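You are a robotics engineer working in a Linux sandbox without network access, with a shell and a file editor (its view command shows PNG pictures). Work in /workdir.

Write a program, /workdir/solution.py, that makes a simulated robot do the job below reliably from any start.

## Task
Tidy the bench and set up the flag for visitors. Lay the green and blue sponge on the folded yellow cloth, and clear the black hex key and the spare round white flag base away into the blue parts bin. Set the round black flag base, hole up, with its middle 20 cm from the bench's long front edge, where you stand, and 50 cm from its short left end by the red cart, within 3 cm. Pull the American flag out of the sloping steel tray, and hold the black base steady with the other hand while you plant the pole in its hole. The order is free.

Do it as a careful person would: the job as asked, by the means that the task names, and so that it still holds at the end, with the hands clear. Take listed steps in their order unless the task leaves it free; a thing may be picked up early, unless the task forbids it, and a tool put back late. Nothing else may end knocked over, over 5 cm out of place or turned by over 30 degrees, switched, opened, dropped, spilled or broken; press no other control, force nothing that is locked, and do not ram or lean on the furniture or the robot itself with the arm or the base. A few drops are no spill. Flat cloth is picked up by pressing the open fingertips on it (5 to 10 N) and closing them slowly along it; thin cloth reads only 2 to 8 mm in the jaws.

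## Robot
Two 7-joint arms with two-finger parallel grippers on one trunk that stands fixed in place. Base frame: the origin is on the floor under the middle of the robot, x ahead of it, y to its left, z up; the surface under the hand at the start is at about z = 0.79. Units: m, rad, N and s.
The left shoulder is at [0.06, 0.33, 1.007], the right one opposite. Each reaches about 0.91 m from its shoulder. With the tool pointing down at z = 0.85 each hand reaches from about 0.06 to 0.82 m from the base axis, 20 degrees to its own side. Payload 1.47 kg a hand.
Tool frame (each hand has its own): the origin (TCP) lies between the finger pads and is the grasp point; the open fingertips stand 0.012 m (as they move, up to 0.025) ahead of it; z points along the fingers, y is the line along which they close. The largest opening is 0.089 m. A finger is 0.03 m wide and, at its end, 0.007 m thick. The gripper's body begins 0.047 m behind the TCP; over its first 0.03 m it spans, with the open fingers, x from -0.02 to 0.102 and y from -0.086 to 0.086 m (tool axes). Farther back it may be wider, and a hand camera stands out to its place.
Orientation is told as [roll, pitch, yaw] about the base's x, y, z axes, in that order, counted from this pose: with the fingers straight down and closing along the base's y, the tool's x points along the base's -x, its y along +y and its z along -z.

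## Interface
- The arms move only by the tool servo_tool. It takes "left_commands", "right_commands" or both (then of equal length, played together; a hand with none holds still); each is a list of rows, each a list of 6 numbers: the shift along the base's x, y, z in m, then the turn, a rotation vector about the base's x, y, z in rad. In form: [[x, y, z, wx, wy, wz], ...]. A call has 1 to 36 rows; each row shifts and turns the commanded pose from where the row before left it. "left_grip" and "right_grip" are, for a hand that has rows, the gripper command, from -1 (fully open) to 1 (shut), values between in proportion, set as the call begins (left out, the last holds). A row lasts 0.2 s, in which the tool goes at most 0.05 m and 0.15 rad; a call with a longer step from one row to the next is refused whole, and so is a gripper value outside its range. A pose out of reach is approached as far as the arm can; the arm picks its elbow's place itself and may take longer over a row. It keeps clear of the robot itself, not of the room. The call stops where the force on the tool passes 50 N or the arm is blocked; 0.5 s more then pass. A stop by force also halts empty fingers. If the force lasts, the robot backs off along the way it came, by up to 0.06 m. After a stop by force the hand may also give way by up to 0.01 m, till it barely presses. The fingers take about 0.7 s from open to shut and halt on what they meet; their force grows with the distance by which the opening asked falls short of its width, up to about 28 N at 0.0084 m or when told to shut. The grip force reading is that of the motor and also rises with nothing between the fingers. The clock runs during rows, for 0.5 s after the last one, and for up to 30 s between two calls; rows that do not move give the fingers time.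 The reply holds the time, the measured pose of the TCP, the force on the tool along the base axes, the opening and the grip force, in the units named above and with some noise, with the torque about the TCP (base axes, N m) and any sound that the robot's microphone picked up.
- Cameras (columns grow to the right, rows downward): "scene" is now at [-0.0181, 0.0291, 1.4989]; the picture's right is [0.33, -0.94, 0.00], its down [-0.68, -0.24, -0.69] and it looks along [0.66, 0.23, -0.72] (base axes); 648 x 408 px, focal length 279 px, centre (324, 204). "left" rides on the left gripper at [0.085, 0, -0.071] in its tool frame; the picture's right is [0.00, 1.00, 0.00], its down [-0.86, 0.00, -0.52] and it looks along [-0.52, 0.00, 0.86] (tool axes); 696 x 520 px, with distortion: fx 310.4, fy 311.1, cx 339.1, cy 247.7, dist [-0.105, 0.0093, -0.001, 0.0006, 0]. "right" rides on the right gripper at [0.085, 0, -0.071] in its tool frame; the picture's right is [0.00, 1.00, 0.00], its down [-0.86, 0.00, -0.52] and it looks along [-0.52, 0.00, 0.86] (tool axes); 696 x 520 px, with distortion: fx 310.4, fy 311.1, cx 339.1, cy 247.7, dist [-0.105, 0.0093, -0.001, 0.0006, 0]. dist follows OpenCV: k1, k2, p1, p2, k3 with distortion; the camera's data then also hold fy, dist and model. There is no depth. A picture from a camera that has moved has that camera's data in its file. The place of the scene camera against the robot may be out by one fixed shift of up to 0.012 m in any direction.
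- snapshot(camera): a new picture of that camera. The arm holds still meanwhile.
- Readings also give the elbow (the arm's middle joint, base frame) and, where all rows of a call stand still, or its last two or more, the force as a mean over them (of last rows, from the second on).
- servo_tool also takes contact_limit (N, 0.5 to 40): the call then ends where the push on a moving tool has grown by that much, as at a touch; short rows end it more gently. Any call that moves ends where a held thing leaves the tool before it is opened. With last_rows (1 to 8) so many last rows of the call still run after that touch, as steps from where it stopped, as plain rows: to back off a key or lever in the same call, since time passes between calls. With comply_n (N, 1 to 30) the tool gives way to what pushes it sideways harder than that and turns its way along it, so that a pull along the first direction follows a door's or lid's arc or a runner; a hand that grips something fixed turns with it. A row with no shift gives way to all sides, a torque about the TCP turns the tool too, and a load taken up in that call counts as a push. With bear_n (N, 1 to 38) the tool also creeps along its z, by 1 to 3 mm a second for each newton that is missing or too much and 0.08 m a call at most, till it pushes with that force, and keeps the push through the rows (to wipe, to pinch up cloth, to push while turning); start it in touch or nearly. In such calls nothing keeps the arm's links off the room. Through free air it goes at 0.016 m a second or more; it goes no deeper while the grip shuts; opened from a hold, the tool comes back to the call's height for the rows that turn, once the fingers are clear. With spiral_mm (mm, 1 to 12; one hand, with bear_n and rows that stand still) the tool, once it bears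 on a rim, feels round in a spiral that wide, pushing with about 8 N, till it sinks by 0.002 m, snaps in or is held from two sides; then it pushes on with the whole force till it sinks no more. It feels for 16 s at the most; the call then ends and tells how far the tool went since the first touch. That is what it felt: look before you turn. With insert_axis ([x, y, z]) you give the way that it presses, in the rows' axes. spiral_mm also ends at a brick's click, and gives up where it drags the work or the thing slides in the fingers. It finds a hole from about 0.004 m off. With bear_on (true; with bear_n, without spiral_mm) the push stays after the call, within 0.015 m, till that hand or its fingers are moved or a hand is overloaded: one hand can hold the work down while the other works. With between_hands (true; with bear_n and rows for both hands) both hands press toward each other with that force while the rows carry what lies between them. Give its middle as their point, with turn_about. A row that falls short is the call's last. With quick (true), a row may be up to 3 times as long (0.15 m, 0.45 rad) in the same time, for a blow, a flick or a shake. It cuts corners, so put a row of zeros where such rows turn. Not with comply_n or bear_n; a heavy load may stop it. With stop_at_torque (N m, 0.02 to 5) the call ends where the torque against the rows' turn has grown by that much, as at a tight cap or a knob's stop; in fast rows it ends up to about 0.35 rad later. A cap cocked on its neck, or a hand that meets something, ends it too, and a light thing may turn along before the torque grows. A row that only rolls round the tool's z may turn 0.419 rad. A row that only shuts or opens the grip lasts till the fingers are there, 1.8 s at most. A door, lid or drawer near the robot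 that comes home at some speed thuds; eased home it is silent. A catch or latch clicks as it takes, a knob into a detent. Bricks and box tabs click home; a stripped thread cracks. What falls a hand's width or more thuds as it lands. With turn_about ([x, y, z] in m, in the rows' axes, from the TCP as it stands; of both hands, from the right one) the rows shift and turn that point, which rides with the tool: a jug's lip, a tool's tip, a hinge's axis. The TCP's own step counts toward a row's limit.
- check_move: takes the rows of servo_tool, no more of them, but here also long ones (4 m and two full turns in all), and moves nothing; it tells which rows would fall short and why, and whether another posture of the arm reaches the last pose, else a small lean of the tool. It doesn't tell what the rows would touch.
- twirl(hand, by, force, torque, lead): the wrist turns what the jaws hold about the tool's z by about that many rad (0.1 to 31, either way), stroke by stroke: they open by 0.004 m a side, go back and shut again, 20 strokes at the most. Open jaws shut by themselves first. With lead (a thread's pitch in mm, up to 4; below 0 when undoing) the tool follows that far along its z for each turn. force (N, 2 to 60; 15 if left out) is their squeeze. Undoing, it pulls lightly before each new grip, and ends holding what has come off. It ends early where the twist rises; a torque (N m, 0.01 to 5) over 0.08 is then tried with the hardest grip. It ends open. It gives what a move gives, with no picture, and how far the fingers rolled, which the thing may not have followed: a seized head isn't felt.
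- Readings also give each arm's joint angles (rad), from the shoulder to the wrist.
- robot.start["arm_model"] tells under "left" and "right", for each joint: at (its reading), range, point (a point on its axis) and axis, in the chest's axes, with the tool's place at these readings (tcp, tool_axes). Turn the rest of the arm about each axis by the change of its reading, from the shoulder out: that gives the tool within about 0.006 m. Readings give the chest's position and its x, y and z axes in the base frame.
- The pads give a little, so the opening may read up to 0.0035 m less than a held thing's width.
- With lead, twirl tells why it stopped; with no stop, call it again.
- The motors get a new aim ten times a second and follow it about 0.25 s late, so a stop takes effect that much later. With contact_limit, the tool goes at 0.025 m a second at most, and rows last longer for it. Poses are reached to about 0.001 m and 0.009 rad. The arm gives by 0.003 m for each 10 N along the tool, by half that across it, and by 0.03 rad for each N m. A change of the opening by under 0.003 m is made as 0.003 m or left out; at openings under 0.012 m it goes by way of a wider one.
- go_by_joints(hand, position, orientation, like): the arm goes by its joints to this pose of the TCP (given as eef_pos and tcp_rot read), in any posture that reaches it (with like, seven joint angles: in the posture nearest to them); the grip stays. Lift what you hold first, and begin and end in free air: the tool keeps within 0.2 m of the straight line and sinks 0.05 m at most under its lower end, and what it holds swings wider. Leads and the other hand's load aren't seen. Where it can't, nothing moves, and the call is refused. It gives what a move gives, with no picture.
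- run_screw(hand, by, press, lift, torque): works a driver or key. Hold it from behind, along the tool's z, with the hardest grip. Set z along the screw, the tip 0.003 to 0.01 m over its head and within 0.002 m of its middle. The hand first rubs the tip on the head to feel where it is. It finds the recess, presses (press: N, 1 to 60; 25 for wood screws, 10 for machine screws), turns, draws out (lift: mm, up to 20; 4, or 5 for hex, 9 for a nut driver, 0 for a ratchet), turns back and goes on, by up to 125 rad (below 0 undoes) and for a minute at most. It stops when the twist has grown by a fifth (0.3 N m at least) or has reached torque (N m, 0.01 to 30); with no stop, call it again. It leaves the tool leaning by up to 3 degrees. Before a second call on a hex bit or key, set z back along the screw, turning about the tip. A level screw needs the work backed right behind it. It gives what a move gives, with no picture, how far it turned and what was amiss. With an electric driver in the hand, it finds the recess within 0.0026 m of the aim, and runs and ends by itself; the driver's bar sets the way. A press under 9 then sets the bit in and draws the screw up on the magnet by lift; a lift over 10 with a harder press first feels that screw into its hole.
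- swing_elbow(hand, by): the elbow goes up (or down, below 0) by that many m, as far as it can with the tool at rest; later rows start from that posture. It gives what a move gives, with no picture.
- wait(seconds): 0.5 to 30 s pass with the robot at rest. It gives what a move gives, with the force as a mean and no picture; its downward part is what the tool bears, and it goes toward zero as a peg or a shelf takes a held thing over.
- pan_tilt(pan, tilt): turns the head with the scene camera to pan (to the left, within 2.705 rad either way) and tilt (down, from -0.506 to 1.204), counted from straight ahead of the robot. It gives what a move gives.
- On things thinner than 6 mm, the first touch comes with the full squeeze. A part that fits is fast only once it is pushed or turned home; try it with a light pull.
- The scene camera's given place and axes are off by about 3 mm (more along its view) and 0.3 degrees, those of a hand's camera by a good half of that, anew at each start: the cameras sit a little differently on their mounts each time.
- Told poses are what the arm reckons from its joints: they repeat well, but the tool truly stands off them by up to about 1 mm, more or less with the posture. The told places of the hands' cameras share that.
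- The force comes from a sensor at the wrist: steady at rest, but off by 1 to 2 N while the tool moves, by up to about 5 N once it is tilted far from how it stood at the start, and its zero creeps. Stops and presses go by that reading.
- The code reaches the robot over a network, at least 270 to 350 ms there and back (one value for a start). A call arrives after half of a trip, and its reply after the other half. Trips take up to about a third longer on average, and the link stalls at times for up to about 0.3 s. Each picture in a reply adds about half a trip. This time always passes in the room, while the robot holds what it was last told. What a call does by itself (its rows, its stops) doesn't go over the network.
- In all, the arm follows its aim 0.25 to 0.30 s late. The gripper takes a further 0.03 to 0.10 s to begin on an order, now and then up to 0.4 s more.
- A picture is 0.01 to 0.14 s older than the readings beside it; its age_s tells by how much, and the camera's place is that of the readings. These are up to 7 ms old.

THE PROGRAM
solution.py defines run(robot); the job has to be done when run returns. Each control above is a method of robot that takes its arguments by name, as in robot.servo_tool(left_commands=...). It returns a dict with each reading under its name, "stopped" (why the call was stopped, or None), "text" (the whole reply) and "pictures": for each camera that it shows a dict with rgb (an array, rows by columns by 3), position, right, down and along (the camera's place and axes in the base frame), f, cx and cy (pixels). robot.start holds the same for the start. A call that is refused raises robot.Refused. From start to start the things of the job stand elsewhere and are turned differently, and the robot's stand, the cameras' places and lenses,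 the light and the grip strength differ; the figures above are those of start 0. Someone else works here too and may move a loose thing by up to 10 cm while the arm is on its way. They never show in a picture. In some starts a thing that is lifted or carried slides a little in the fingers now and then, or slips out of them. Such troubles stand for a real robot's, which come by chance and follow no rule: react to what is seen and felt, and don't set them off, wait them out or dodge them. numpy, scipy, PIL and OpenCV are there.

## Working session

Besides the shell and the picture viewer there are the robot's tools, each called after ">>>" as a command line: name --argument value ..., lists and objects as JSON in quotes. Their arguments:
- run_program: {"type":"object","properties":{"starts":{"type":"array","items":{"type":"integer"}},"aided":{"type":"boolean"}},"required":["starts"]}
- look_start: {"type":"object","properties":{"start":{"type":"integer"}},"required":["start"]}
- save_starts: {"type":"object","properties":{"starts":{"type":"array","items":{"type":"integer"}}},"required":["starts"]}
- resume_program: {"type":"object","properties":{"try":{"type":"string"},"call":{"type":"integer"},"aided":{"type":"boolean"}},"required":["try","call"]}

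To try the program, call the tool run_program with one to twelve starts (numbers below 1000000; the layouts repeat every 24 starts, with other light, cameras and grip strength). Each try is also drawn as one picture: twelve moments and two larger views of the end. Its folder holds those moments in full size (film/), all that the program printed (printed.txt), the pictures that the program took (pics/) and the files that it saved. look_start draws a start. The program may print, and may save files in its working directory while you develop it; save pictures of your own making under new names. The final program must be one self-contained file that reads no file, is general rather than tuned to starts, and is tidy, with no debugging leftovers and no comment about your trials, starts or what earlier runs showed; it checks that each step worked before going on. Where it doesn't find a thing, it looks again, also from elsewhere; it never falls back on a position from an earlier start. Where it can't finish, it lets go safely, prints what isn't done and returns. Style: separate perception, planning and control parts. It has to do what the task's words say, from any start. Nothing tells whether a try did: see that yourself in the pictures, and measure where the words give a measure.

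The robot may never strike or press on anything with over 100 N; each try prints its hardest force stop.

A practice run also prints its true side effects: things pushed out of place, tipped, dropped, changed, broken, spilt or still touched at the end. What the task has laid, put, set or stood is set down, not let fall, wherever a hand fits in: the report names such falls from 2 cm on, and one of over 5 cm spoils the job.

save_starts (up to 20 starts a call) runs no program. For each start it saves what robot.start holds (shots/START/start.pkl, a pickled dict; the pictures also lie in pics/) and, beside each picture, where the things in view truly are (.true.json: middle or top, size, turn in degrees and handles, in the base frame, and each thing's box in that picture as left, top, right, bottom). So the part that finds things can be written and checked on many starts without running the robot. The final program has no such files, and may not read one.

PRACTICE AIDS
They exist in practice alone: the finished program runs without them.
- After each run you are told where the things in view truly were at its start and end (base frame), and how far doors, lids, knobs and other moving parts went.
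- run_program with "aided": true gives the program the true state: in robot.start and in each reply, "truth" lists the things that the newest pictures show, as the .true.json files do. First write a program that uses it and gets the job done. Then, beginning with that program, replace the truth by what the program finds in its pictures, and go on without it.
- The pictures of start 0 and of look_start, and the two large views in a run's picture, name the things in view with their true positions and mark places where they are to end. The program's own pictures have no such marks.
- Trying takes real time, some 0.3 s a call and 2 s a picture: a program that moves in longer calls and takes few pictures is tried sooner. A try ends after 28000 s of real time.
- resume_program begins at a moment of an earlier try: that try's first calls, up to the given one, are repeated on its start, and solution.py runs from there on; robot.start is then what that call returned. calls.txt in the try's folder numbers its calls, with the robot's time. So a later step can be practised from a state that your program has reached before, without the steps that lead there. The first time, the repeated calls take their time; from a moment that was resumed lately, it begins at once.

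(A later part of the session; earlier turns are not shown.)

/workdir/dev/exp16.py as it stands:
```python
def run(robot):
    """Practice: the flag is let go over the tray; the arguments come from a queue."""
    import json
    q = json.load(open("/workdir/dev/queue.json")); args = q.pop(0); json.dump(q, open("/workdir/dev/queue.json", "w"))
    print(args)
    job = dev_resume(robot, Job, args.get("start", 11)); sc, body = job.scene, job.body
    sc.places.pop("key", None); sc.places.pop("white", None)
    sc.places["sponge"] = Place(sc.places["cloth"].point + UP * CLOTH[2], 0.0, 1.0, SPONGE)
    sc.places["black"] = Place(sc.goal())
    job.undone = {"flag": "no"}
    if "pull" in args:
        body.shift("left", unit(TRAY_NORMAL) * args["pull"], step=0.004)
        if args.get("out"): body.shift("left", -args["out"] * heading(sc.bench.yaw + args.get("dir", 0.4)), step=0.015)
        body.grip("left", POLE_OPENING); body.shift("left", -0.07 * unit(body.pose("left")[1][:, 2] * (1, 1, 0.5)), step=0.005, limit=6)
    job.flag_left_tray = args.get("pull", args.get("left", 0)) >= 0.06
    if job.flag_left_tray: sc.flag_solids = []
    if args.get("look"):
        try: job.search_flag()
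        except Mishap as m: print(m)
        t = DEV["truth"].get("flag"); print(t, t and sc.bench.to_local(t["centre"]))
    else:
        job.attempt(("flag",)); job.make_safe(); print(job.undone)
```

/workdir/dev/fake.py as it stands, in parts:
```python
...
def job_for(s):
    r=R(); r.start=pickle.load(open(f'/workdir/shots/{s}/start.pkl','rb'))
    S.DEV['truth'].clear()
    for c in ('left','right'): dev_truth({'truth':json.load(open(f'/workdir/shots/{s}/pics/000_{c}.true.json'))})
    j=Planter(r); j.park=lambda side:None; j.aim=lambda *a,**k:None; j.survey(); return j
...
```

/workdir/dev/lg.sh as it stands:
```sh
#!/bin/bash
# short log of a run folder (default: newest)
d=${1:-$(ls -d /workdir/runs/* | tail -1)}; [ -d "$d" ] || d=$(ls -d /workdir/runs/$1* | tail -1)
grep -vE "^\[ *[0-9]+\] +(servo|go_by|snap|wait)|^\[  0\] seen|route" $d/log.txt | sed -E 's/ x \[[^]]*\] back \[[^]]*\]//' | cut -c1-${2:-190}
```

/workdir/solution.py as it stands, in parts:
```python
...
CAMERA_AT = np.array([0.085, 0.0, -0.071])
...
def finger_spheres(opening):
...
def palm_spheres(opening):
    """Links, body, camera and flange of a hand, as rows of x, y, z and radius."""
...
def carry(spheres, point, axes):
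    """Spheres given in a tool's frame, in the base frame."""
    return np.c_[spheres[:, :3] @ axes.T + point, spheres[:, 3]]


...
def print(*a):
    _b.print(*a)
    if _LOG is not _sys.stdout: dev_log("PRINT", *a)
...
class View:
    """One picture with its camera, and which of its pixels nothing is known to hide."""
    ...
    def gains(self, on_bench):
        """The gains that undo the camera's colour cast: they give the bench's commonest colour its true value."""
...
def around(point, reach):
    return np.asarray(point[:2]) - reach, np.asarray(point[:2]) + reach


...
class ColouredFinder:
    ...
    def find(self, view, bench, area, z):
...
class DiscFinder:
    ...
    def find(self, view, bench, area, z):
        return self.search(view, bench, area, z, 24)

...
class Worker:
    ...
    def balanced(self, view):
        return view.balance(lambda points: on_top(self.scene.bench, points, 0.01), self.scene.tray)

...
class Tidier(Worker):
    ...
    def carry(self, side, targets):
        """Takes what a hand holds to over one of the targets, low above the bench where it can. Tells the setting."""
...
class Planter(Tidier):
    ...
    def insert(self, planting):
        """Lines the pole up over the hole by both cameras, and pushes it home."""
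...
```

View /tmp/m.png

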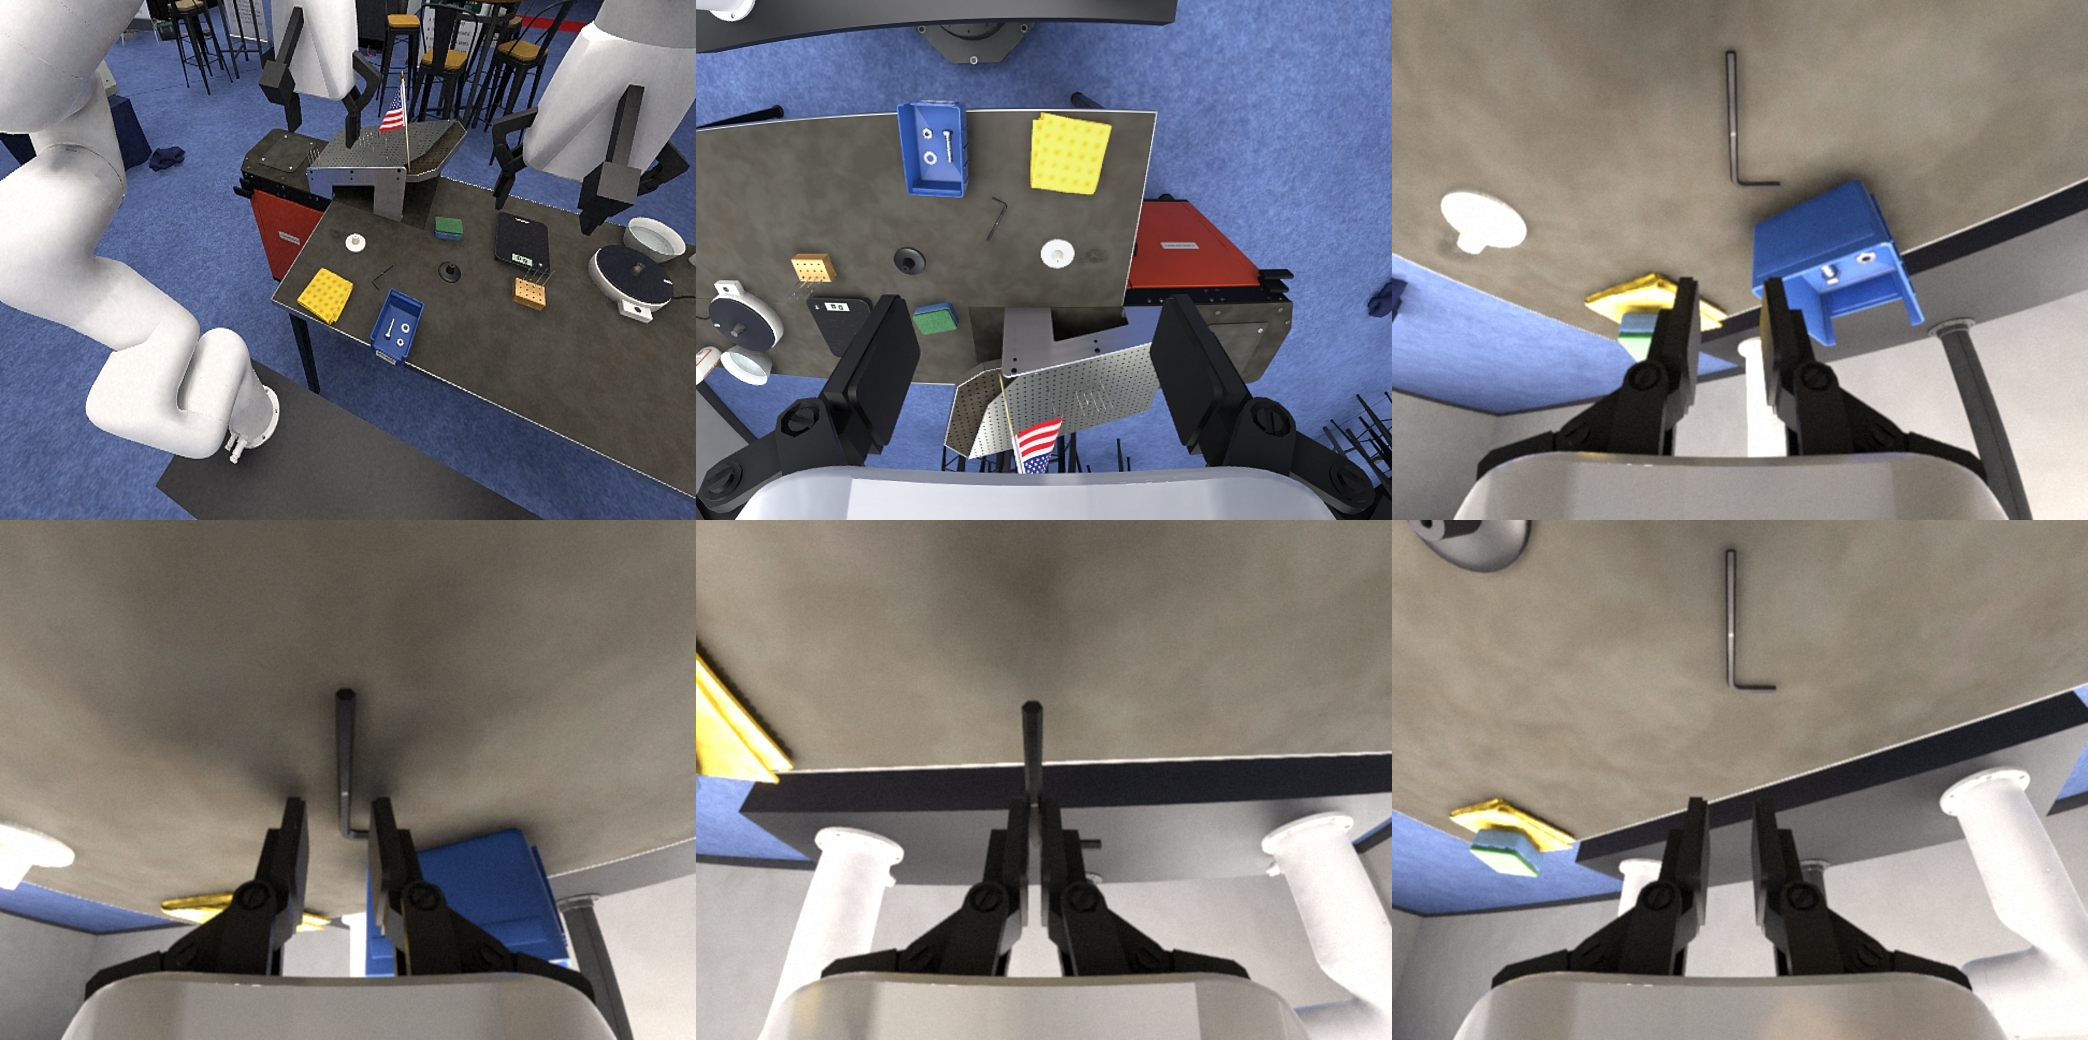

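>>> run_program --starts '[14,15,19,23]' --aided true

```text
start 14: the program ran to its end; ended at 25 s after 7 calls; force stops 1, the hardest at 58 N; side effects: flag is still touched; flag cloth is still touched; picture: runs/074_start14/film.png
truly, at the start (base frame, m): sponge middle [0.604, 0.096, 0.806]; folded cleaning cloth middle [0.223, 0.423, 0.8], turned 146.0 degrees; flag desk stand middle [0.495, 0.047, 0.806], turned -44.0 degrees; demo bench top [0.54, -0.11, 0.79], turned -90.0 degrees; small american flag middle [0.628, 0.332, 1.081], turned 124.0 degrees; black stand's hole top [0.495, 0.047, 0.797], turned -44.0 degrees; flag desk stand middle [0.457, 0.369, 0.806], turned -17.0 degrees; parts bin middle [0.23, 0.014, 0.822], turned -16.0 degrees; hex key middle [0.517, 0.202, 0.792], turned 177.0 degrees; nut middle [0.246, -0.011, 0.798], turned 74.0 degrees; washer middle [0.258, 0.032, 0.795], turned 74.0 degrees; bolt middle [0.216, 0.018, 0.803], turned 74.0 degrees; flag cloth middle [0.647, 0.391, 1.105], its own corners [[0.625, 0.339, 1.092], [0.657, 0.43, 1.024], [0.729, 0.396, 1.088], [0.626, 0.364, 1.189]], 35% lying open; locating pin middle [0.498, -0.137, 0.845], turned -90.0 degrees; locating pin middle [0.498, -0.155, 0.845], turned -90.0 degrees
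truly, at the end (base frame, m): sponge middle [0.604, 0.096, 0.806]; folded cleaning cloth middle [0.223, 0.423, 0.8], turned 146.0 degrees; flag desk stand middle [0.495, 0.047, 0.806], turned -44.0 degrees; demo bench top [0.54, -0.11, 0.79], turned -90.0 degrees; small american flag middle [0.632, 0.307, 1.085], turned 141.0 degrees; black stand's hole top [0.495, 0.047, 0.797], turned -44.0 degrees; flag desk stand middle [0.457, 0.369, 0.806], turned -17.0 degrees; parts bin middle [0.23, 0.014, 0.822], turned -16.0 degrees; hex key middle [0.517, 0.202, 0.792], turned 177.0 degrees; flag cloth middle [0.664, 0.295, 1.129], its own corners [[0.629, 0.31, 1.098], [0.696, 0.257, 1.057], [0.742, 0.262, 1.146], [0.633, 0.316, 1.199]], 22% lying open; small checkered flag middle [0.484, -0.727, 0.937], turned 90.0 degrees; locating pin middle [0.628, 0.675, 0.896], turned -90.0 degrees; locating pin middle [0.628, 0.691, 0.892], turned -90.0 degrees; flag desk stand middle [0.48, -0.73, 0.806], turned -90.0 degrees; button middle [0.547, -0.43, 0.811], slid to -0.0 (shut 0.0, open 0.002); display turntable plug middle [0.645, -0.729, 0.88], turned 180.0 degrees
truly, parts that move: button slides from 0 (shut) to 2 (open) mm: -0 at the start, -0 to -0 on the way, -0 at the end; kitchen scale tare button slides from 0 (shut) to 2 (open) mm: -0 at the start, -0 to -0 on the way, -0 at the end; turntable plate turns from 0 (shut) to 360 (open) degrees: 0 at the start, 0 to 0 on the way, 0 at the end
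Stopped: the left arm was stopped on its way.
Not done: laying the sponge on the cloth (it was not begun).
Not done: putting the hex key in the bin (it was not begun).
Not done: putting the white base in the bin (it was not begun).
Not done: setting the black base in its place (it was not begun).
Not done: planting the flag (it was not begun).

start 15: the program ran to its end; ended at 404 s after 153 calls; force stops 0; side effects: none; picture: runs/074_start15/film.png
truly, at the start (base frame, m): sponge middle [0.409, -0.018, 0.806]; folded cleaning cloth middle [0.339, 0.265, 0.8], turned 139.0 degrees; flag desk stand middle [0.539, -0.195, 0.806], turned 180.0 degrees; demo bench top [0.59, -0.26, 0.79], turned -90.0 degrees; small american flag middle [0.678, 0.182, 1.081], turned 124.0 degrees; black stand's hole top [0.539, -0.195, 0.797], turned 180.0 degrees; flag desk stand middle [0.549, 0.211, 0.806], turned 176.0 degrees; parts bin middle [0.421, -0.2, 0.822], turned 0.0 degrees; hex key middle [0.25, 0.104, 0.792], turned -20.0 degrees; flag cloth middle [0.697, 0.241, 1.105], its own corners [[0.675, 0.189, 1.092], [0.707, 0.28, 1.024], [0.779, 0.246, 1.088], [0.676, 0.214, 1.189]], 35% lying open
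truly, at the end (base frame, m): sponge middle [0.34, 0.265, 0.826]; folded cleaning cloth middle [0.339, 0.265, 0.8], turned 140.0 degrees; flag desk stand middle [0.418, -0.074, 0.806], turned -139.0 degrees; demo bench top [0.59, -0.26, 0.79], turned -90.0 degrees; small american flag middle [0.678, 0.182, 1.081], turned 124.0 degrees; black stand's hole top [0.418, -0.074, 0.797], turned -139.0 degrees; flag desk stand middle [0.429, -0.202, 0.821], turned 149.0 degrees; parts bin middle [0.421, -0.2, 0.822], turned 0.0 degrees; hex key middle [0.442, -0.203, 0.796], turned -90.0 degrees; button middle [0.597, -0.58, 0.811], slid to -0.0 (shut 0.0, open 0.002)
truly, parts that move: button slides from 0 (shut) to 2 (open) mm: -0 at the start, -0 to -0 on the way, -0 at the end; kitchen scale tare button slides from 0 (shut) to 2 (open) mm: -0 at the start, -0 to -0 on the way, -0 at the end
With the white base: the left hand lost what it held.
With the flag: the hands can't both get at the base.
With the flag: the hands can't both get at the base.
With the flag: the hands can't both get at the base.
With the flag: the hands can't both get at the base.
With the flag: the hands can't both get at the base.
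With the flag: the hands can't both get at the base.
With the flag: the hands can't both get at the base.
With the flag: the hands can't both get at the base.
With the flag: the hands can't both get at the base.
With the flag: the hands can't both get at the base.
Not done: planting the flag (too many tries failed).

start 19: the program ran to its end; ended at 380 s after 161 calls; force stops 0; side effects: none; picture: runs/074_start19/film.png
truly, at the start (base frame, m): sponge middle [0.777, -0.02, 0.806]; folded cleaning cloth middle [0.386, 0.281, 0.8], turned -8.0 degrees; flag desk stand middle [0.618, -0.057, 0.806], turned 131.0 degrees; demo bench top [0.69, -0.26, 0.79], turned -90.0 degrees; small american flag middle [0.778, 0.182, 1.081], turned 124.0 degrees; black stand's hole top [0.618, -0.057, 0.797], turned 131.0 degrees; flag desk stand middle [0.598, 0.272, 0.806], turned -23.0 degrees; parts bin middle [0.365, 0.054, 0.822], turned -94.0 degrees; hex key middle [0.516, 0.133, 0.792], turned 151.0 degrees
truly, at the end (base frame, m): sponge middle [0.384, 0.28, 0.826]; folded cleaning cloth middle [0.386, 0.28, 0.8], turned -8.0 degrees; flag desk stand middle [0.519, -0.074, 0.806], turned 147.0 degrees; demo bench top [0.69, -0.26, 0.79], turned -90.0 degrees; small american flag middle [0.525, -0.073, 0.937], turned 69.0 degrees; black stand's hole top [0.519, -0.074, 0.797], turned 147.0 degrees; flag desk stand middle [0.363, 0.047, 0.82], turned -62.0 degrees; parts bin middle [0.365, 0.054, 0.822], turned -94.0 degrees; hex key middle [0.352, 0.037, 0.796], turned 178.0 degrees
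truly, parts that move: kitchen scale tare button slides from 0 (shut) to 2 (open) mm: -0 at the start, -0 to -0 on the way, -0 at the end; button slides from 0 (shut) to 2 (open) mm: -0 at the start, -0 to -0 on the way, -0 at the end; turntable plate turns from 0 (shut) to 360 (open) degrees: 0 at the start, 0 to 0 on the way, 0 at the end
The bench is tidy and the flag stands.

start 23: the program ran to its end; ended at 314 s after 116 calls; force stops 0; side effects: none; picture: runs/074_start23/film.png
truly, at the start (base frame, m): sponge middle [0.783, -0.153, 0.806]; folded cleaning cloth middle [0.395, 0.149, 0.8], turned 159.0 degrees; flag desk stand middle [0.627, -0.242, 0.806], turned -53.0 degrees; demo bench top [0.69, -0.36, 0.79], turned -90.0 degrees; small american flag middle [0.778, 0.082, 1.081], turned 124.0 degrees; black stand's hole top [0.627, -0.242, 0.797], turned -53.0 degrees; flag desk stand middle [0.66, 0.112, 0.806], turned -23.0 degrees; parts bin middle [0.383, -0.147, 0.822], turned -167.0 degrees; hex key middle [0.671, -0.013, 0.792], turned 41.0 degrees; bolt middle [0.398, -0.144, 0.803], turned -77.0 degrees; nut middle [0.357, -0.133, 0.798], turned -77.0 degrees; washer middle [0.367, -0.176, 0.795], turned -77.0 degrees
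truly, at the end (base frame, m): sponge middle [0.398, 0.147, 0.826]; folded cleaning cloth middle [0.395, 0.149, 0.8], turned 159.0 degrees; flag desk stand middle [0.517, -0.173, 0.806], turned -33.0 degrees; demo bench top [0.69, -0.36, 0.79], turned -90.0 degrees; small american flag middle [0.56, 0.04, 0.793], turned 151.0 degrees; black stand's hole top [0.517, -0.173, 0.797], turned -33.0 degrees; flag desk stand middle [0.385, -0.146, 0.821], turned -165.0 degrees; parts bin middle [0.383, -0.147, 0.822], turned -167.0 degrees; hex key middle [0.372, -0.148, 0.796], turned 104.0 degrees
truly, parts that move: kitchen scale tare button slides from 0 (shut) to 2 (open) mm: -0 at the start, -0 to -0 on the way, -0 at the end; button slides from 0 (shut) to 2 (open) mm: -0 at the start, -0 to -0 on the way, -0 at the end
With the flag: the hands can't both get at the base.
With the flag: the hands can't both get at the base.
With the flag: the hands can't both get at the base.
With the flag: the hands can't both get at the base.
With the flag: the hands can't both get at the base.
With the flag: the hands can't both get at the base.
With the flag: the hands can't both get at the base.
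With the flag: the hands can't both get at the base.
With the flag: the hands can't both get at the base.
With the flag: the hands can't both get at the base.
Not done: planting the flag (too many tries failed).
```

```bash
cd /workdir && cat runs/074_start14/log.txt | cut -c1-250; echo; bash dev/lg.sh 074_start23 200 | tail -32; echo; bash dev/lg.sh 074_start19 200 | head -40
```

```text
[  0] bench [0.5983 0.5788 0.79  ] -1.25 goal [0.7921 0.0655 0.79  ]
[  0] seen bin [0.9849 0.0473 0.79  ] yaw 97 q 0.84 None err [754.9  33.3] tyaw -16.0 tilt 0
[  0] seen cloth None
[  0] seen block None
[  0] seen scale [ 0.6775 -0.1421  0.79  ] yaw 0 q 0.87 None 
[  0] seen sponge [0.6047 0.0963 0.79  ] yaw 85 q 0.96 (0.089, 0.06, 0.032) err [0.7 0.3] tyaw None tilt None
[  0] seen white None
[  0] seen black None
[  0] seen key None
[  1]    go_by l  p [0.3302 0.5706 1.1563] w 0.0888 gf 0.0 F [0.1 0.  0.1] t 9.4 cpu 6  
[  2]    go_by r  p [ 0.4514 -0.2932  1.183 ] w 0.0888 gf 0.1 F [-0.1  0.1  0.2] t 11.9 cpu 6  
[  3]    go_by r  p [ 0.3295 -0.5707  1.1568] w 0.0888 gf 0.2 F [-0.1  0.3 -0.2] t 14.2 cpu 6  
[  4]    go_by r  p [ 0.8026 -0.2255  0.9254] w 0.0888 gf 0.1 F [-0.2 -0.3  0. ] t 17.3 cpu 6  
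[  5]    snap right
[  5] seen cloth None
[  5] seen block None
[  5] seen white None
[  5] seen black None
[  5] seen key None
[  6]    go_by r  p [ 0.3296 -0.5701  1.1569] w 0.0888 gf 0.1 F [ 0.1  0.3 -0.5] t 22.5 cpu 7  
[  7]    go_by l  p [0.6631 0.4313 1.0774] w 0.0888 gf 0.1 F [-1.3 12.6  7.5] t 25.3 cpu 8 STOP stopped (left hand): the force on the tool passed its limit at 58 N (the readings are from after the stop); the commanded pose is now the measured one 
[  7] PRINT Stopped: the left arm was stopped on its way.
[  7] PRINT Not done: laying the sponge on the cloth (it was not begun).
[  7] PRINT Not done: putting the hex key in the bin (it was not begun).
[  7] PRINT Not done: putting the white base in the bin (it was not begun).
[  7] PRINT Not done: setting the black base in its place (it was not begun).
[  7] PRINT Not done: planting the flag (it was not begun).

[ 66] seen black [ 0.5175 -0.175   0.79  ] yaw 0 q 0.94 None err [ 0.5 -2. ] tyaw -33.0 tilt 0
[ 66] PLAN white left  cost 0.31 [0.6609 0.1126 0.8296] z [ 0.15 -0.15 -0.98] q [0.31 0.46 0.02 1.57 0.11 0.93 2.62]
[ 71] seen white [0.6583 0.1115 0.79  ] yaw 0 q 1.00 None err [-1.8 -0.5] tyaw -23.0 tilt 0
[ 74] rate white 0.837730884552002
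[ 76] PLAN white low left  cost 1.13 [ 0.387  -0.1424  0.8411] z [-0.2  -0.05 -0.98] q [ 0.42  0.5   0.62  1.48 -0.09  1.31  1.25]
[ 81] arrived at [ 0.46  0.52  0.54  1.56 -0.06  1.21  1.22]
[ 82] rate bin 0.8389830508474576
[ 85] set down at 0.0092
[ 89] rate bin 0.8937542896362388
[ 89] seen white [ 0.387  -0.1427  0.814 ] yaw 0 q 0.89 None err [2.  3.3] tyaw -165.0 tilt 13
[ 92] pole line rival 0.0029 0.0378 0.33 seen 0.115 off -0.0222 slope -0.002
[ 94] pole line rival 0.0021 0.0495 0.43 seen 0.115 off -0.0162 slope -0.001
[ 94] pole in tray [0.7757 0.0468 0.9488] [-0.0013  0.258   0.9661] centre [0.7755 0.0826 1.0831] truth ([0.778, 0.082, 1.081], 15) [0.517, -0.173, 0.797]
[ 94] PLAN pole left  cost 0.58 [0.7664 0.0742 1.0513] z [ 0.83 -0.14 -0.54] q [ 0.51  0.23 -0.22  1.88 -0.99  0.09 -1.74]
[ 97] pole line rival 0.0 0.0432 0.43 seen 0.1 off -0.0004 slope -0.006
[101] PRINT With the flag: the hands can't both get at the base.
[101] PRINT With the flag: the hands can't both get at the base.
[101] PRINT With the flag: the hands can't both get at the base.
[101] PRINT With the flag: the hands can't both get at the base.
[101] PRINT With the flag: the hands can't both get at the base.
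[101] PRINT With the flag: the hands can't both get at the base.
[101] PRINT With the flag: the hands can't both get at the base.
[101] PRINT With the flag: the hands can't both get at the base.
[101] PRINT With the flag: the hands can't both get at the base.
[101] PRINT With the flag: the hands can't both get at the base.
[101] PLAN flag HIGH left  cost 1.06 [0.5443 0.0123 0.8187] z [-0.28 -0.49 -0.83] q [-0.15  0.53  0.65  1.62  0.31  1.16 -1.78]
[105] set down at 0.0011
[112] rate bin 0.899949040258196
[112] rate sponge 0.9679218967921897
[115] rate bin 0.9085901187812016
[115] rate white 0.8376306295394897
[116] PRINT Not done: planting the flag (too many tries failed).

[  0] bench [0.314  0.4342 0.79  ] -0.25 goal [ 0.5168 -0.0757  0.79  ]
[  2] PLAN sponge right  cost 1.99 [ 0.7739 -0.0231  0.8239] z [ 0.3   0.07 -0.95] q [ 0.45  0.75 -0.02  1.16 -0.06  0.93 -1.34]
[  6] seen sponge [ 0.7777 -0.0255  0.79  ] yaw 103 q 0.97 (0.089, 0.06, 0.032) err [ 0.7 -5.5] tyaw None tilt None
[  9] rate sponge 0.9618320610687023
[ 11] PLAN sponge low right  cost 0.26 [0.3898 0.274  0.8443] z [-0.01  0.32 -0.95] q [ 0.62  0.63  0.57  1.37 -0.2   0.95 -2.  ]
[ 18] arrived at [ 0.65  0.71  0.5   1.5  -0.2   0.72 -2.02]
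[ 19] rate cloth 0.8863291906638375
[ 22] set down at 0.0074
[ 26] rate cloth 0.8934593765968318
[ 26] seen sponge [0.3866 0.2783 0.808 ] yaw 1 q 0.96 (0.089, 0.06, 0.032) err [ 2.6 -1.7] tyaw None tilt None
[ 26] PLAN key left  cost 0.0 [0.5188 0.1438 0.8197] z [-0.33  0.17 -0.93] q [ 0.4   0.44 -0.    1.54 -0.03  1.55 -0.08]
[ 31] seen key [0.5321 0.1445 0.79  ] yaw 150 q 1.00 1 err [ 7.7 -1.6] tyaw 151.0 tilt 0
[ 34] rate key 1.0
[ 38] PLAN key low left  cost 2.79 [0.3523 0.0519 0.8358] z [-0.38  0.02 -0.93] q [ 0.67  0.05 -0.03  2.    0.21  1.43  0.51]
[ 41] arrived at [0.51 0.1  0.14 2.08 0.21 1.3  0.5 ]
[ 42] rate bin 0.9535617027375662
[ 45] set down at -0.0065
[ 49] rate bin 0.9143559143559143
[ 49] seen key [0.3608 0.054  0.794 ] yaw 177 q 1.00 1 err [7.3 1.5] tyaw 178.0 tilt 0
[ 49] PLAN black right  cost 0.0 [ 0.6166 -0.0568  0.827 ] z [ 0.  0. -1.] q [ 0.46  0.54  0.    1.38 -0.    1.21 -0.07]
[ 54] seen black [ 0.6174 -0.0613  0.79  ] yaw 0 q 0.98 None err [-0.6 -4.3] tyaw 131.0 tilt 0
[ 57] rate black 0.05510805334363665
[ 59] seen black [ 0.6776 -0.0925  0.79  ] yaw 0 q 0.94 None err [-2.4 -2.5] tyaw 136.0 tilt 0
[ 59] PLAN black right  cost 0.0 [ 0.6776 -0.0925  0.827 ] z [ 0.  0. -1.] q [ 0.37  0.73 -0.    1.08 -0.    1.33  0.11]
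[ 62] seen black [ 0.6789 -0.0948  0.79  ] yaw 0 q 0.96 None err [-1.1 -4.8] tyaw 136.0 tilt 0
[ 65] rate black 0.9548073818809107
[ 67] PLAN black low right  cost 0.15 [ 0.5169 -0.076   0.8275] z [ 0.01  0.   -1.  ] q [ 0.51  0.19  0.    1.87 -0.    1.08 -0.1 ]
[ 70] arrived at [ 0.44  0.3   0.07  1.99 -0.03  0.85 -0.07]
[ 73] set down at 0.0
[ 77] seen black [ 0.5178 -0.0769  0.79  ] yaw 0 q 0.98 None err [-1.2 -3.9] tyaw 155.0 tilt 0
[ 77] PLAN white left  cost 0.0 [0.5981 0.2717 0.827 ] z [ 0.  0. -1.] q [ 0.11  0.26 -0.    1.8   0.    1.08 -0.15]
[ 81] seen white [0.6001 0.2712 0.79  ] yaw 0 q 1.00 None err [ 2.1 -0.8] tyaw -23.0 tilt 0
[ 84] rate white 0.737071418762207
[ 86] PLAN white low left  cost 1.01 [0.3593 0.0496 0.8403] z [ 0. -0. -1.] q [ 0.75 -0.19 -0.    2.26  0.    1.06 -0.36]
[ 91] arrived at [ 0.4  -0.15  0.34  2.34  0.06  0.94 -0.41]
[ 92] rate bin 0.8631701180568996
[ 95] set down at 0.0089
[ 99] rate bin 0.8996994146495808
[ 99] seen white [0.3622 0.0495 0.804 ] yaw 0 q 0.94 None err [-0.8  2.5] tyaw -62.0 tilt 13
[101] pole line rival 0.0082 0.0511 0.44 seen 0.115 off -0.0181 slope -0.009
```

```bash
cd /workdir && cat runs/072_start19/calls.txt | head -95 | awk '{printf "%s:%s:%s ", $1,$2,substr($4,1,4)}'; cat dev/mont.py; cat runs/072_start19/pics/095_right.json; d=runs/072_start19/pics; python3 dev/mont.py /tmp/m.png 4 0.62 $d/008_right.png $d/013_right.png $d/027_right.png $d/036_right.png $d/041_left.png $d/045_right.png $d/049_right.png $d/053_right.png $d/068_right.png $d/076_right.png $d/083_left.png $d/087_left.png $d/089_left.png $d/095_right.png $d/099_right.png $d/109_right.png
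```

```text
1:9.6:go_b 2:13.4:go_b 3:17.2:serv 4:19.1:go_b 5:21.0:go_b 6:21.4:snap 7:22.9:serv 8:29.7:serv 9:30.1:snap 10:32.6:serv 11:34.3:serv 12:38.8:serv 13:41.7:serv 14:44.6:serv 15:47.5:serv 16:50.3:serv 17:53.3:serv 18:55.5:serv 19:55.9:snap 20:57.3:serv 21:58.4:serv 22:62.2:serv 23:64.3:serv 24:66.0:serv 25:67.6:serv 26:67.9:snap 27:71.2:go_b 28:73.4:go_b 29:75.5:go_b 30:75.8:snap 31:79.3:go_b 32:81.5:go_b 33:81.9:snap 34:86.1:serv 35:87.4:go_b 36:87.8:snap 37:89.4:serv 38:95.8:serv 39:96.3:snap 40:98.7:serv 41:100.4:serv 42:104.9:serv 43:107.8:serv 44:110.7:serv 45:113.7:serv 46:116.5:serv 47:119.4:serv 48:122.5:serv 49:125.0:serv 50:125.3:snap 51:126.7:serv 52:127.8:serv 53:132.6:serv 54:134.7:serv 55:136.4:serv 56:137.9:serv 57:138.2:snap 58:146.3:go_b 59:149.0:go_b 60:151.3:serv 61:154.5:go_b 62:154.8:snap 63:157.1:serv 64:163.4:serv 65:163.8:snap 66:165.8:serv 67:166.1:snap 68:173.4:go_b 69:176.3:serv 70:178.8:go_b 71:180.7:go_b 72:181.1:snap 73:183.3:serv 74:189.6:serv 75:190.1:snap 76:192.9:serv 77:194.0:serv 78:196.2:serv 79:197.8:serv 80:201.4:serv 81:204.3:serv 82:205.6:serv 83:206.0:snap 84:210.0:serv 85:213.1:serv 86:216.1:serv 87:217.2:serv 88:218.5:serv 89:223.3:serv 90:225.3:serv 91:227.0:serv 92:228.7:serv 93:229.1:snap 94:232.1:go_b 95:232.4:snap import sys
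from PIL import Image, ImageDraw
out=sys.argv[1]; cols=int(sys.argv[2]); sc=float(sys.argv[3]); fs=sys.argv[4:]
ims=[Image.open(f).convert('RGB') for f in fs]
ims=[im.resize((int(im.size[0]*sc),int(im.size[1]*sc)),Image.LANCZOS) if sc!=1 else im for im in ims]
w=max(i.size[0] for i in ims);h=max(i.size[1] for i in ims)
M=Image.new('RGB',(w*cols,h*((len(ims)+cols-1)//cols)))
for i,im in enumerate(ims):
    ImageDraw.Draw(im).text((3,3),'/'.join(fs[i].split('/')[-3::2]),fill=(255,255,0))
    M.paste(im,((i%cols)*w,(i//cols)*h))
M.save(out)
{"position": [0.6014, -0.0179, 0.9637], "right": [-0.6391, -0.7691, -0.0007], "down": [-0.4643, 0.3851, 0.7975], "along": [-0.6132, 0.5099, -0.6033], "f": 310.4, "cx": 339.1, "cy": 247.7, "fy": 311.1, "dist": [-0.105, 0.0093, -0.001, 0.0006, 0], "model": "radial", "age_s": 0.025}
```

View /tmp/m.png

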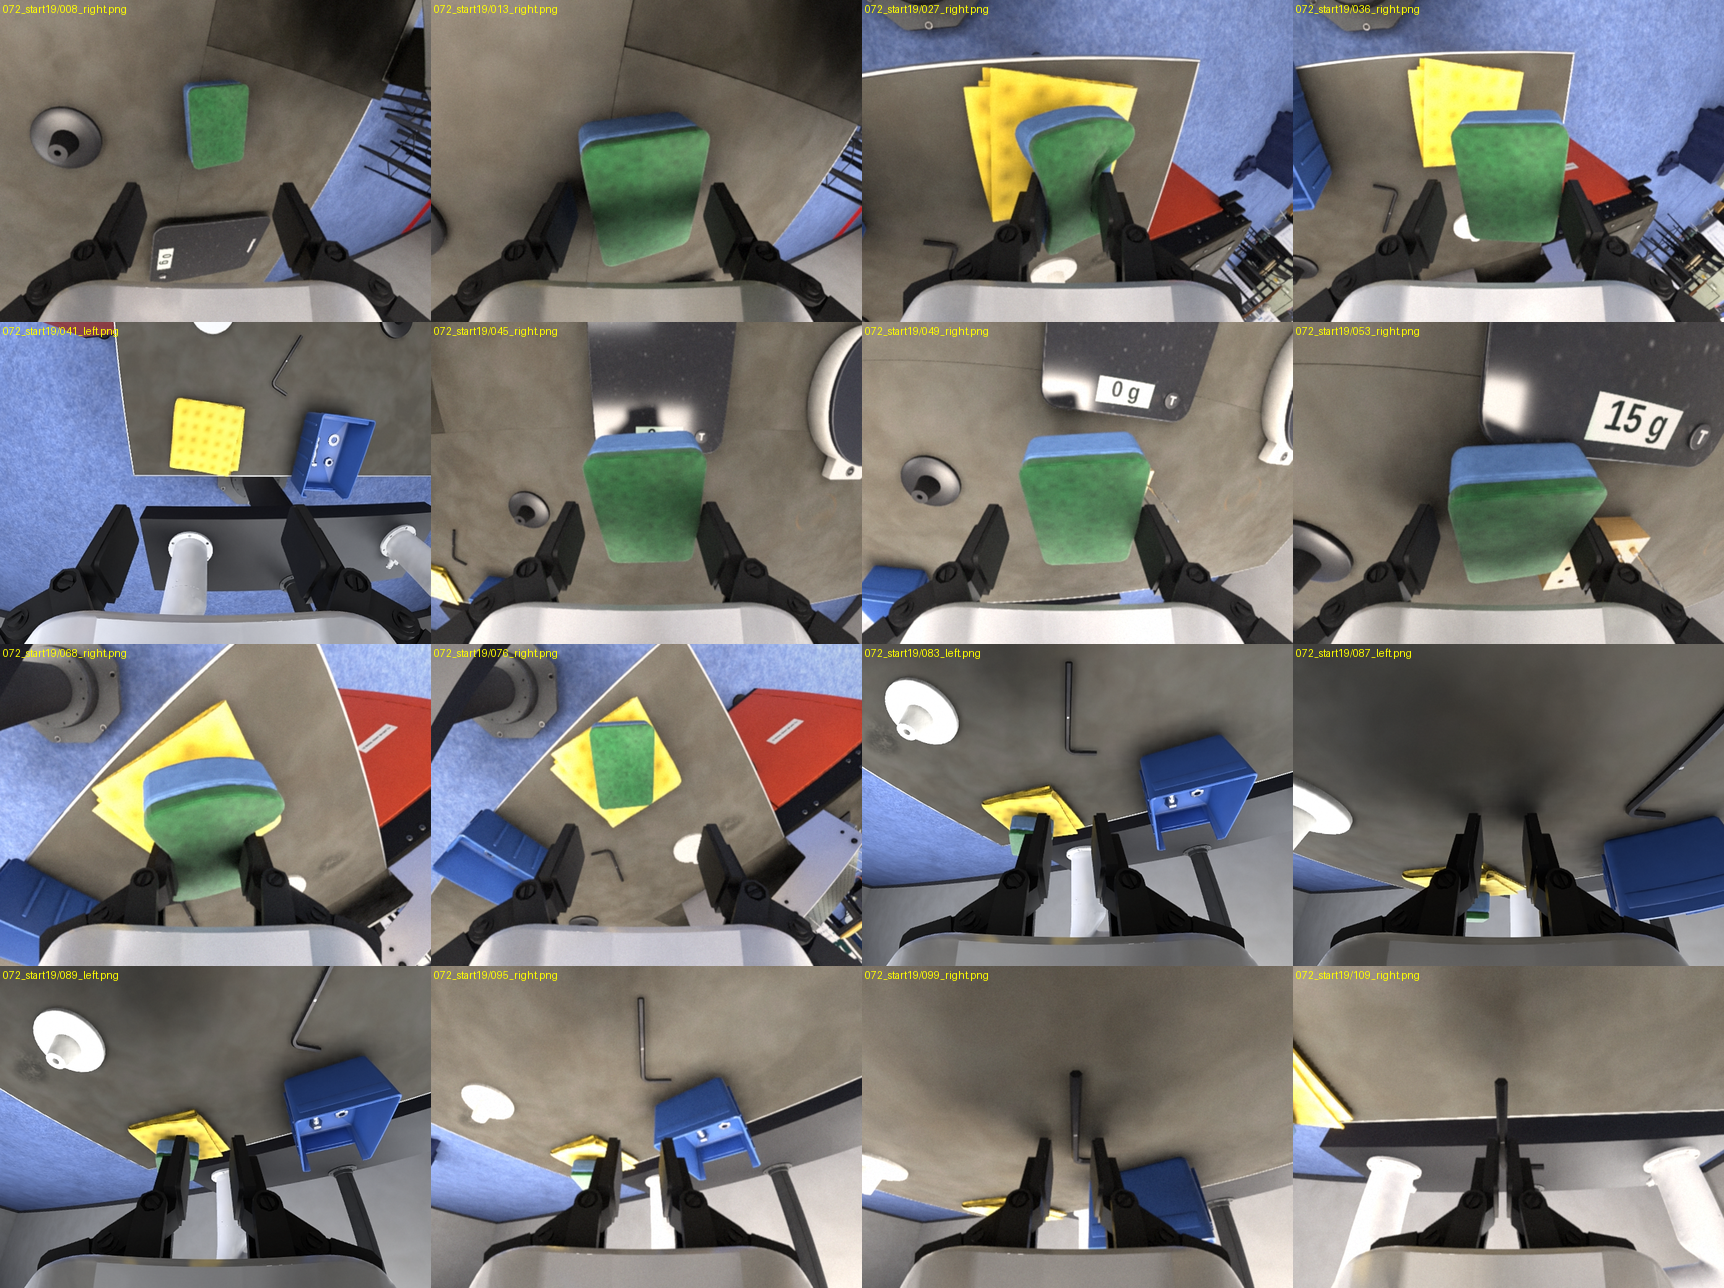

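```bash
cd /workdir && cat > dev/pic.py <<'E'
# views from a run's saved pictures, with the hand's pose taken from the camera's
import sys,json,pickle,glob
sys.path.insert(0,'/workdir'); sys.path.insert(0,'/workdir/dev')
import numpy as np
from PIL import Image
import solution as S; from solution import *
from fake import job_for
def load(path):
    d=json.load(open(path[:-4]+'.json')); d['rgb']=np.array(Image.open(path).convert('RGB')); return d
def tool_pose(d):
    cam=np.array([d['right'],d['down'],d['along']]).T
    local=np.array([[0,1,0],[-0.857,0,-0.515],[-0.515,0,0.857]]).T
    u,_,vt=np.linalg.svd(cam@local.T); axes=u@vt
    return np.array(d['position'])-axes@CAMERA_AT,axes
def view_of(job,path,opening=0.05):
    d=load(path); side=path[:-4].split('_')[-1]
    own=carry(np.vstack([finger_spheres(opening),palm_spheres(opening)[:-2]]),*tool_pose(d))+(0,0,0,0.003)
    return job.balanced(View(d,own,job.gains[side]))
E
cat > /tmp/t.py <<'E'
import sys; sys.path.insert(0,'/workdir/dev')
from pic import *
j=job_for(19)
for f,o in (('036_right',.076),('041_left',.089),('045_right',.076),('076_right',.076),('083_left',.026),('087_left',.026),('089_left',.026),('095_right',.026),('099_right',.026),('109_right',.006)):
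    p=f'/workdir/runs/072_start19/pics/{f}.png'; v=view_of(j,p,o)
    b=j.scene.find('bin',[v],around(j.scene.places['bin'].point,0.17)); k=j.scene.find('key',[v])
    print(f,tool_pose(load(p))[0].round(3),tool_pose(load(p))[1][:,2].round(2),'bin',b and (b.point.round(3),round(np.degrees(b.yaw)),round(b.quality,3)),'key',k and (k.point.round(3),round(np.degrees(k.yaw))))
E
python3 /tmp/t.py
```

```text
[  0] bench [0.314  0.4342 0.79  ] -0.25 goal [ 0.5168 -0.0757  0.79  ]
[  0] seen bin [0.3638 0.0509 0.79  ] yaw 176 q 0.96 None err [-1.2 -3.1] tyaw -94.0 tilt 0
[  0] seen cloth [0.3885 0.2768 0.79  ] yaw -5 q 0.93 None err [ 2.5 -4.2] tyaw -8.0 tilt 0
[  0] seen block [ 0.6286 -0.2897  0.79  ] yaw -3 q 0.65 None 
[  0] seen scale [ 0.825  -0.2685  0.79  ] yaw 1 q 0.90 None 
[  0] seen sponge [ 0.7791 -0.0218  0.79  ] yaw 103 q 0.98 (0.089, 0.06, 0.032) err [ 2.1 -1.8] tyaw None tilt None
[  0] seen white [0.5981 0.2717 0.79  ] yaw 0 q 1.00 None err [ 0.1 -0.3] tyaw -23.0 tilt 0
[  0] seen black [ 0.6166 -0.0568  0.79  ] yaw 0 q 1.00 None err [-1.4  0.2] tyaw 131.0 tilt 0
[  0] seen key [0.5251 0.1405 0.79  ] yaw 152 q 1.00 1 err [ 0.7 -5.6] tyaw 151.0 tilt 0
036_right [0.386 0.271 0.965] [-0.01  0.32 -0.95] bin None key (array([0.523, 0.145, 0.79 ]), 151)
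041_left [0.396 0.277 1.075] [ 0.13  0.   -0.99] bin (array([0.366, 0.05 , 0.79 ]), -3, np.float64(0.967)) key (array([0.528, 0.148, 0.79 ]), 151)
045_right [ 0.718 -0.249  0.971] [ 0.14 -0.   -0.99] bin None key (array([0.527, 0.136, 0.79 ]), 151)
076_right [0.38  0.289 0.961] [ 0.1   0.12 -0.99] bin (array([0.36 , 0.049, 0.79 ]), 177, np.float64(0.84)) key (array([0.526, 0.144, 0.79 ]), 150)
083_left [0.519 0.145 0.929] [-0.33  0.17 -0.93] bin (array([0.364, 0.053, 0.79 ]), -4, np.float64(0.85)) key (array([0.531, 0.141, 0.79 ]), 151)
087_left [0.526 0.148 0.823] [-0.33  0.18 -0.93] bin None key (array([0.528, 0.051, 0.79 ]), 142)
089_left [0.526 0.148 0.929] [-0.33  0.18 -0.93] bin (array([0.364, 0.054, 0.79 ]), -2, np.float64(0.847)) key (array([0.528, 0.048, 0.79 ]), 140)
095_right [0.52  0.049 0.93 ] [-0.29  0.24 -0.93] bin (array([0.358, 0.055, 0.79 ]), -6, np.float64(0.818)) key (array([0.522, 0.049, 0.79 ]), 142)
099_right [0.516 0.054 0.824] [-0.29  0.24 -0.93] bin None key None
109_right [0.363 0.05  0.88 ] [-0.37  0.02 -0.93] bin None key None
```

```bash
cd /workdir && cat > /tmp/lay.py <<'E'
import json,glob,numpy as np
for s in range(24):
    T={}
    for c in ('scene','left','right'):
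        tr=json.load(open(f'/workdir/shots/{s}/pics/000_{c}.true.json'))
        th=tr['things'] if isinstance(tr,dict) else tr
        for t in th:
            n=t['name']
            if n=='flag desk stand': n+=str(np.round(t['centre'][:2],2))
            T[n]=t
    if s==0: print({k:(v.get('centre') or v.get('top'),v.get('size')) for k,v in T.items()})
    b=np.array((T['demo bench top'].get('top') or T['demo bench top'].get('centre'))[:2]); o=b+(-0.38,0.69)
    def p(n): 
        t=T.get(n); return '     -     ' if not t else '%5.2f %5.2f'%tuple(np.array((t.get('centre') or t.get('top'))[:2])-o)+(' %4d'%t['yaw'] if n in('parts bin',) else '')
    st=sorted([k for k in T if k.startswith('flag desk stand')],key=lambda k:-T[k]['centre'][1])
    print(f'{s:2d} org',o.round(2),'| bin',p('parts bin'),'| cloth',p('folded cleaning cloth'),'| sp',p('sponge'),'| key',p('hex key'),'| wh',p(st[0]),'| bl',p("black stand's hole"),'| blk',p([k for k in T if 'block' in k][0]) if [k for k in T if 'block' in k] else None, '| sc', p([k for k in T if k=='kitchen scale'][0]) if 'kitchen scale' in T else None)
E
python3 /tmp/lay.py
```

```text
{'sponge': ([0.713, 0.174, 0.806], None), 'folded cleaning cloth': ([0.478, 0.298, 0.8], [0.136, 0.136, 0.02]), 'flag desk stand[0.67 0.01]': ([0.668, 0.011, 0.806], [0.072, 0.072, 0.032]), 'demo bench': ([0.69, -0.16, 0.79], [1.36, 0.74]), 'small american flag': ([0.778, 0.282, 1.081], [0.008, 0.008, 0.278]), "black stand's hole": ([0.668, 0.011, 0.797], [0.006, 0.006]), 'flag desk stand[0.65 0.32]': ([0.651, 0.325, 0.806], [0.072, 0.072, 0.032]), 'parts bin': ([0.361, 0.103, 0.822], [0.1, 0.15, 0.065]), 'hex key': ([0.622, 0.125, 0.792], [0.095, 0.036, 0.005])}Traceback (most recent call last):
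  File "/tmp/lay.py", line 12, in <module>
    b=np.array((T['demo bench top'].get('top') or T['demo bench top'].get('centre'))[:2]); o=b+(-0.38,0.69)
                ~^^^^^^^^^^^^^^^^^^
KeyError: 'demo bench top'
```

```bash
cd /workdir && python3 dev/mont.py /tmp/m.png 3 0.9 shots/14/pics/000_left.png shots/14/pics/000_right.png shots/14/pics/000_scene.png; cat dev/t_all.py; sed -n '/def find(self, name, views/,$p' src/p2_perception.py
```

```text
# the survey from the start pictures on all saved starts
import sys,os; os.environ['DEVOUT']='1'
sys.path.insert(0,'/workdir/dev'); from fake import *
from builtins import print
L=[]
S.dev_log=lambda *a:L.append(a)
starts=sorted(map(int,os.listdir('/workdir/shots')))[int(sys.argv[1])::2]
for s in starts:
    L.clear()
    try: j=job_for(s)
    except Exception as e: print(s,'FAIL',e); continue
    tb=[u for u in json.load(open(f'shots/{s}/pics/000_left.true.json'))['things'] if u['name']=='demo bench'][0]['top']
    out=f"{s:3d} {s%24:2d} goal {np.round((j.scene.goal()[:2]-[tb[0]-.175,tb[1]+.185])*1e3)} g {j.gains['left'][[0,2]].round(2)} {j.gains['right'][[0,2]].round(2)}"
    for a in L:
        if a[0]=='seen':
            if a[2] is None: out+=f' | {a[1]} NONE'
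            else:
                e=a[5].split(']')[0][5:].split(); out+=f" | {a[1]} {a[3].split()[-1]}"+(f" e{np.hypot(*map(float,e)):.0f}" if e else '')
    print(out,flush=True)
    def find(self, name, views, area=None):
        """The best sighting of a thing in these views, or None."""
        place = best_of(self.find_in(name, view, work_area(self.bench) if area is None else area) for view in views)
        return place if place and place.quality >= FINDERS[name].least_quality else None

    def is_gone(self, name, view):
        """Whether the view shows that a thing is no longer where it was."""
        rating = FINDERS[name].rate(self.masked(name, view), self.bench, self.places[name])
        dev_log("rate", name, rating)  #DEV
        return rating is not None and rating < FINDERS[name].least_rating
```

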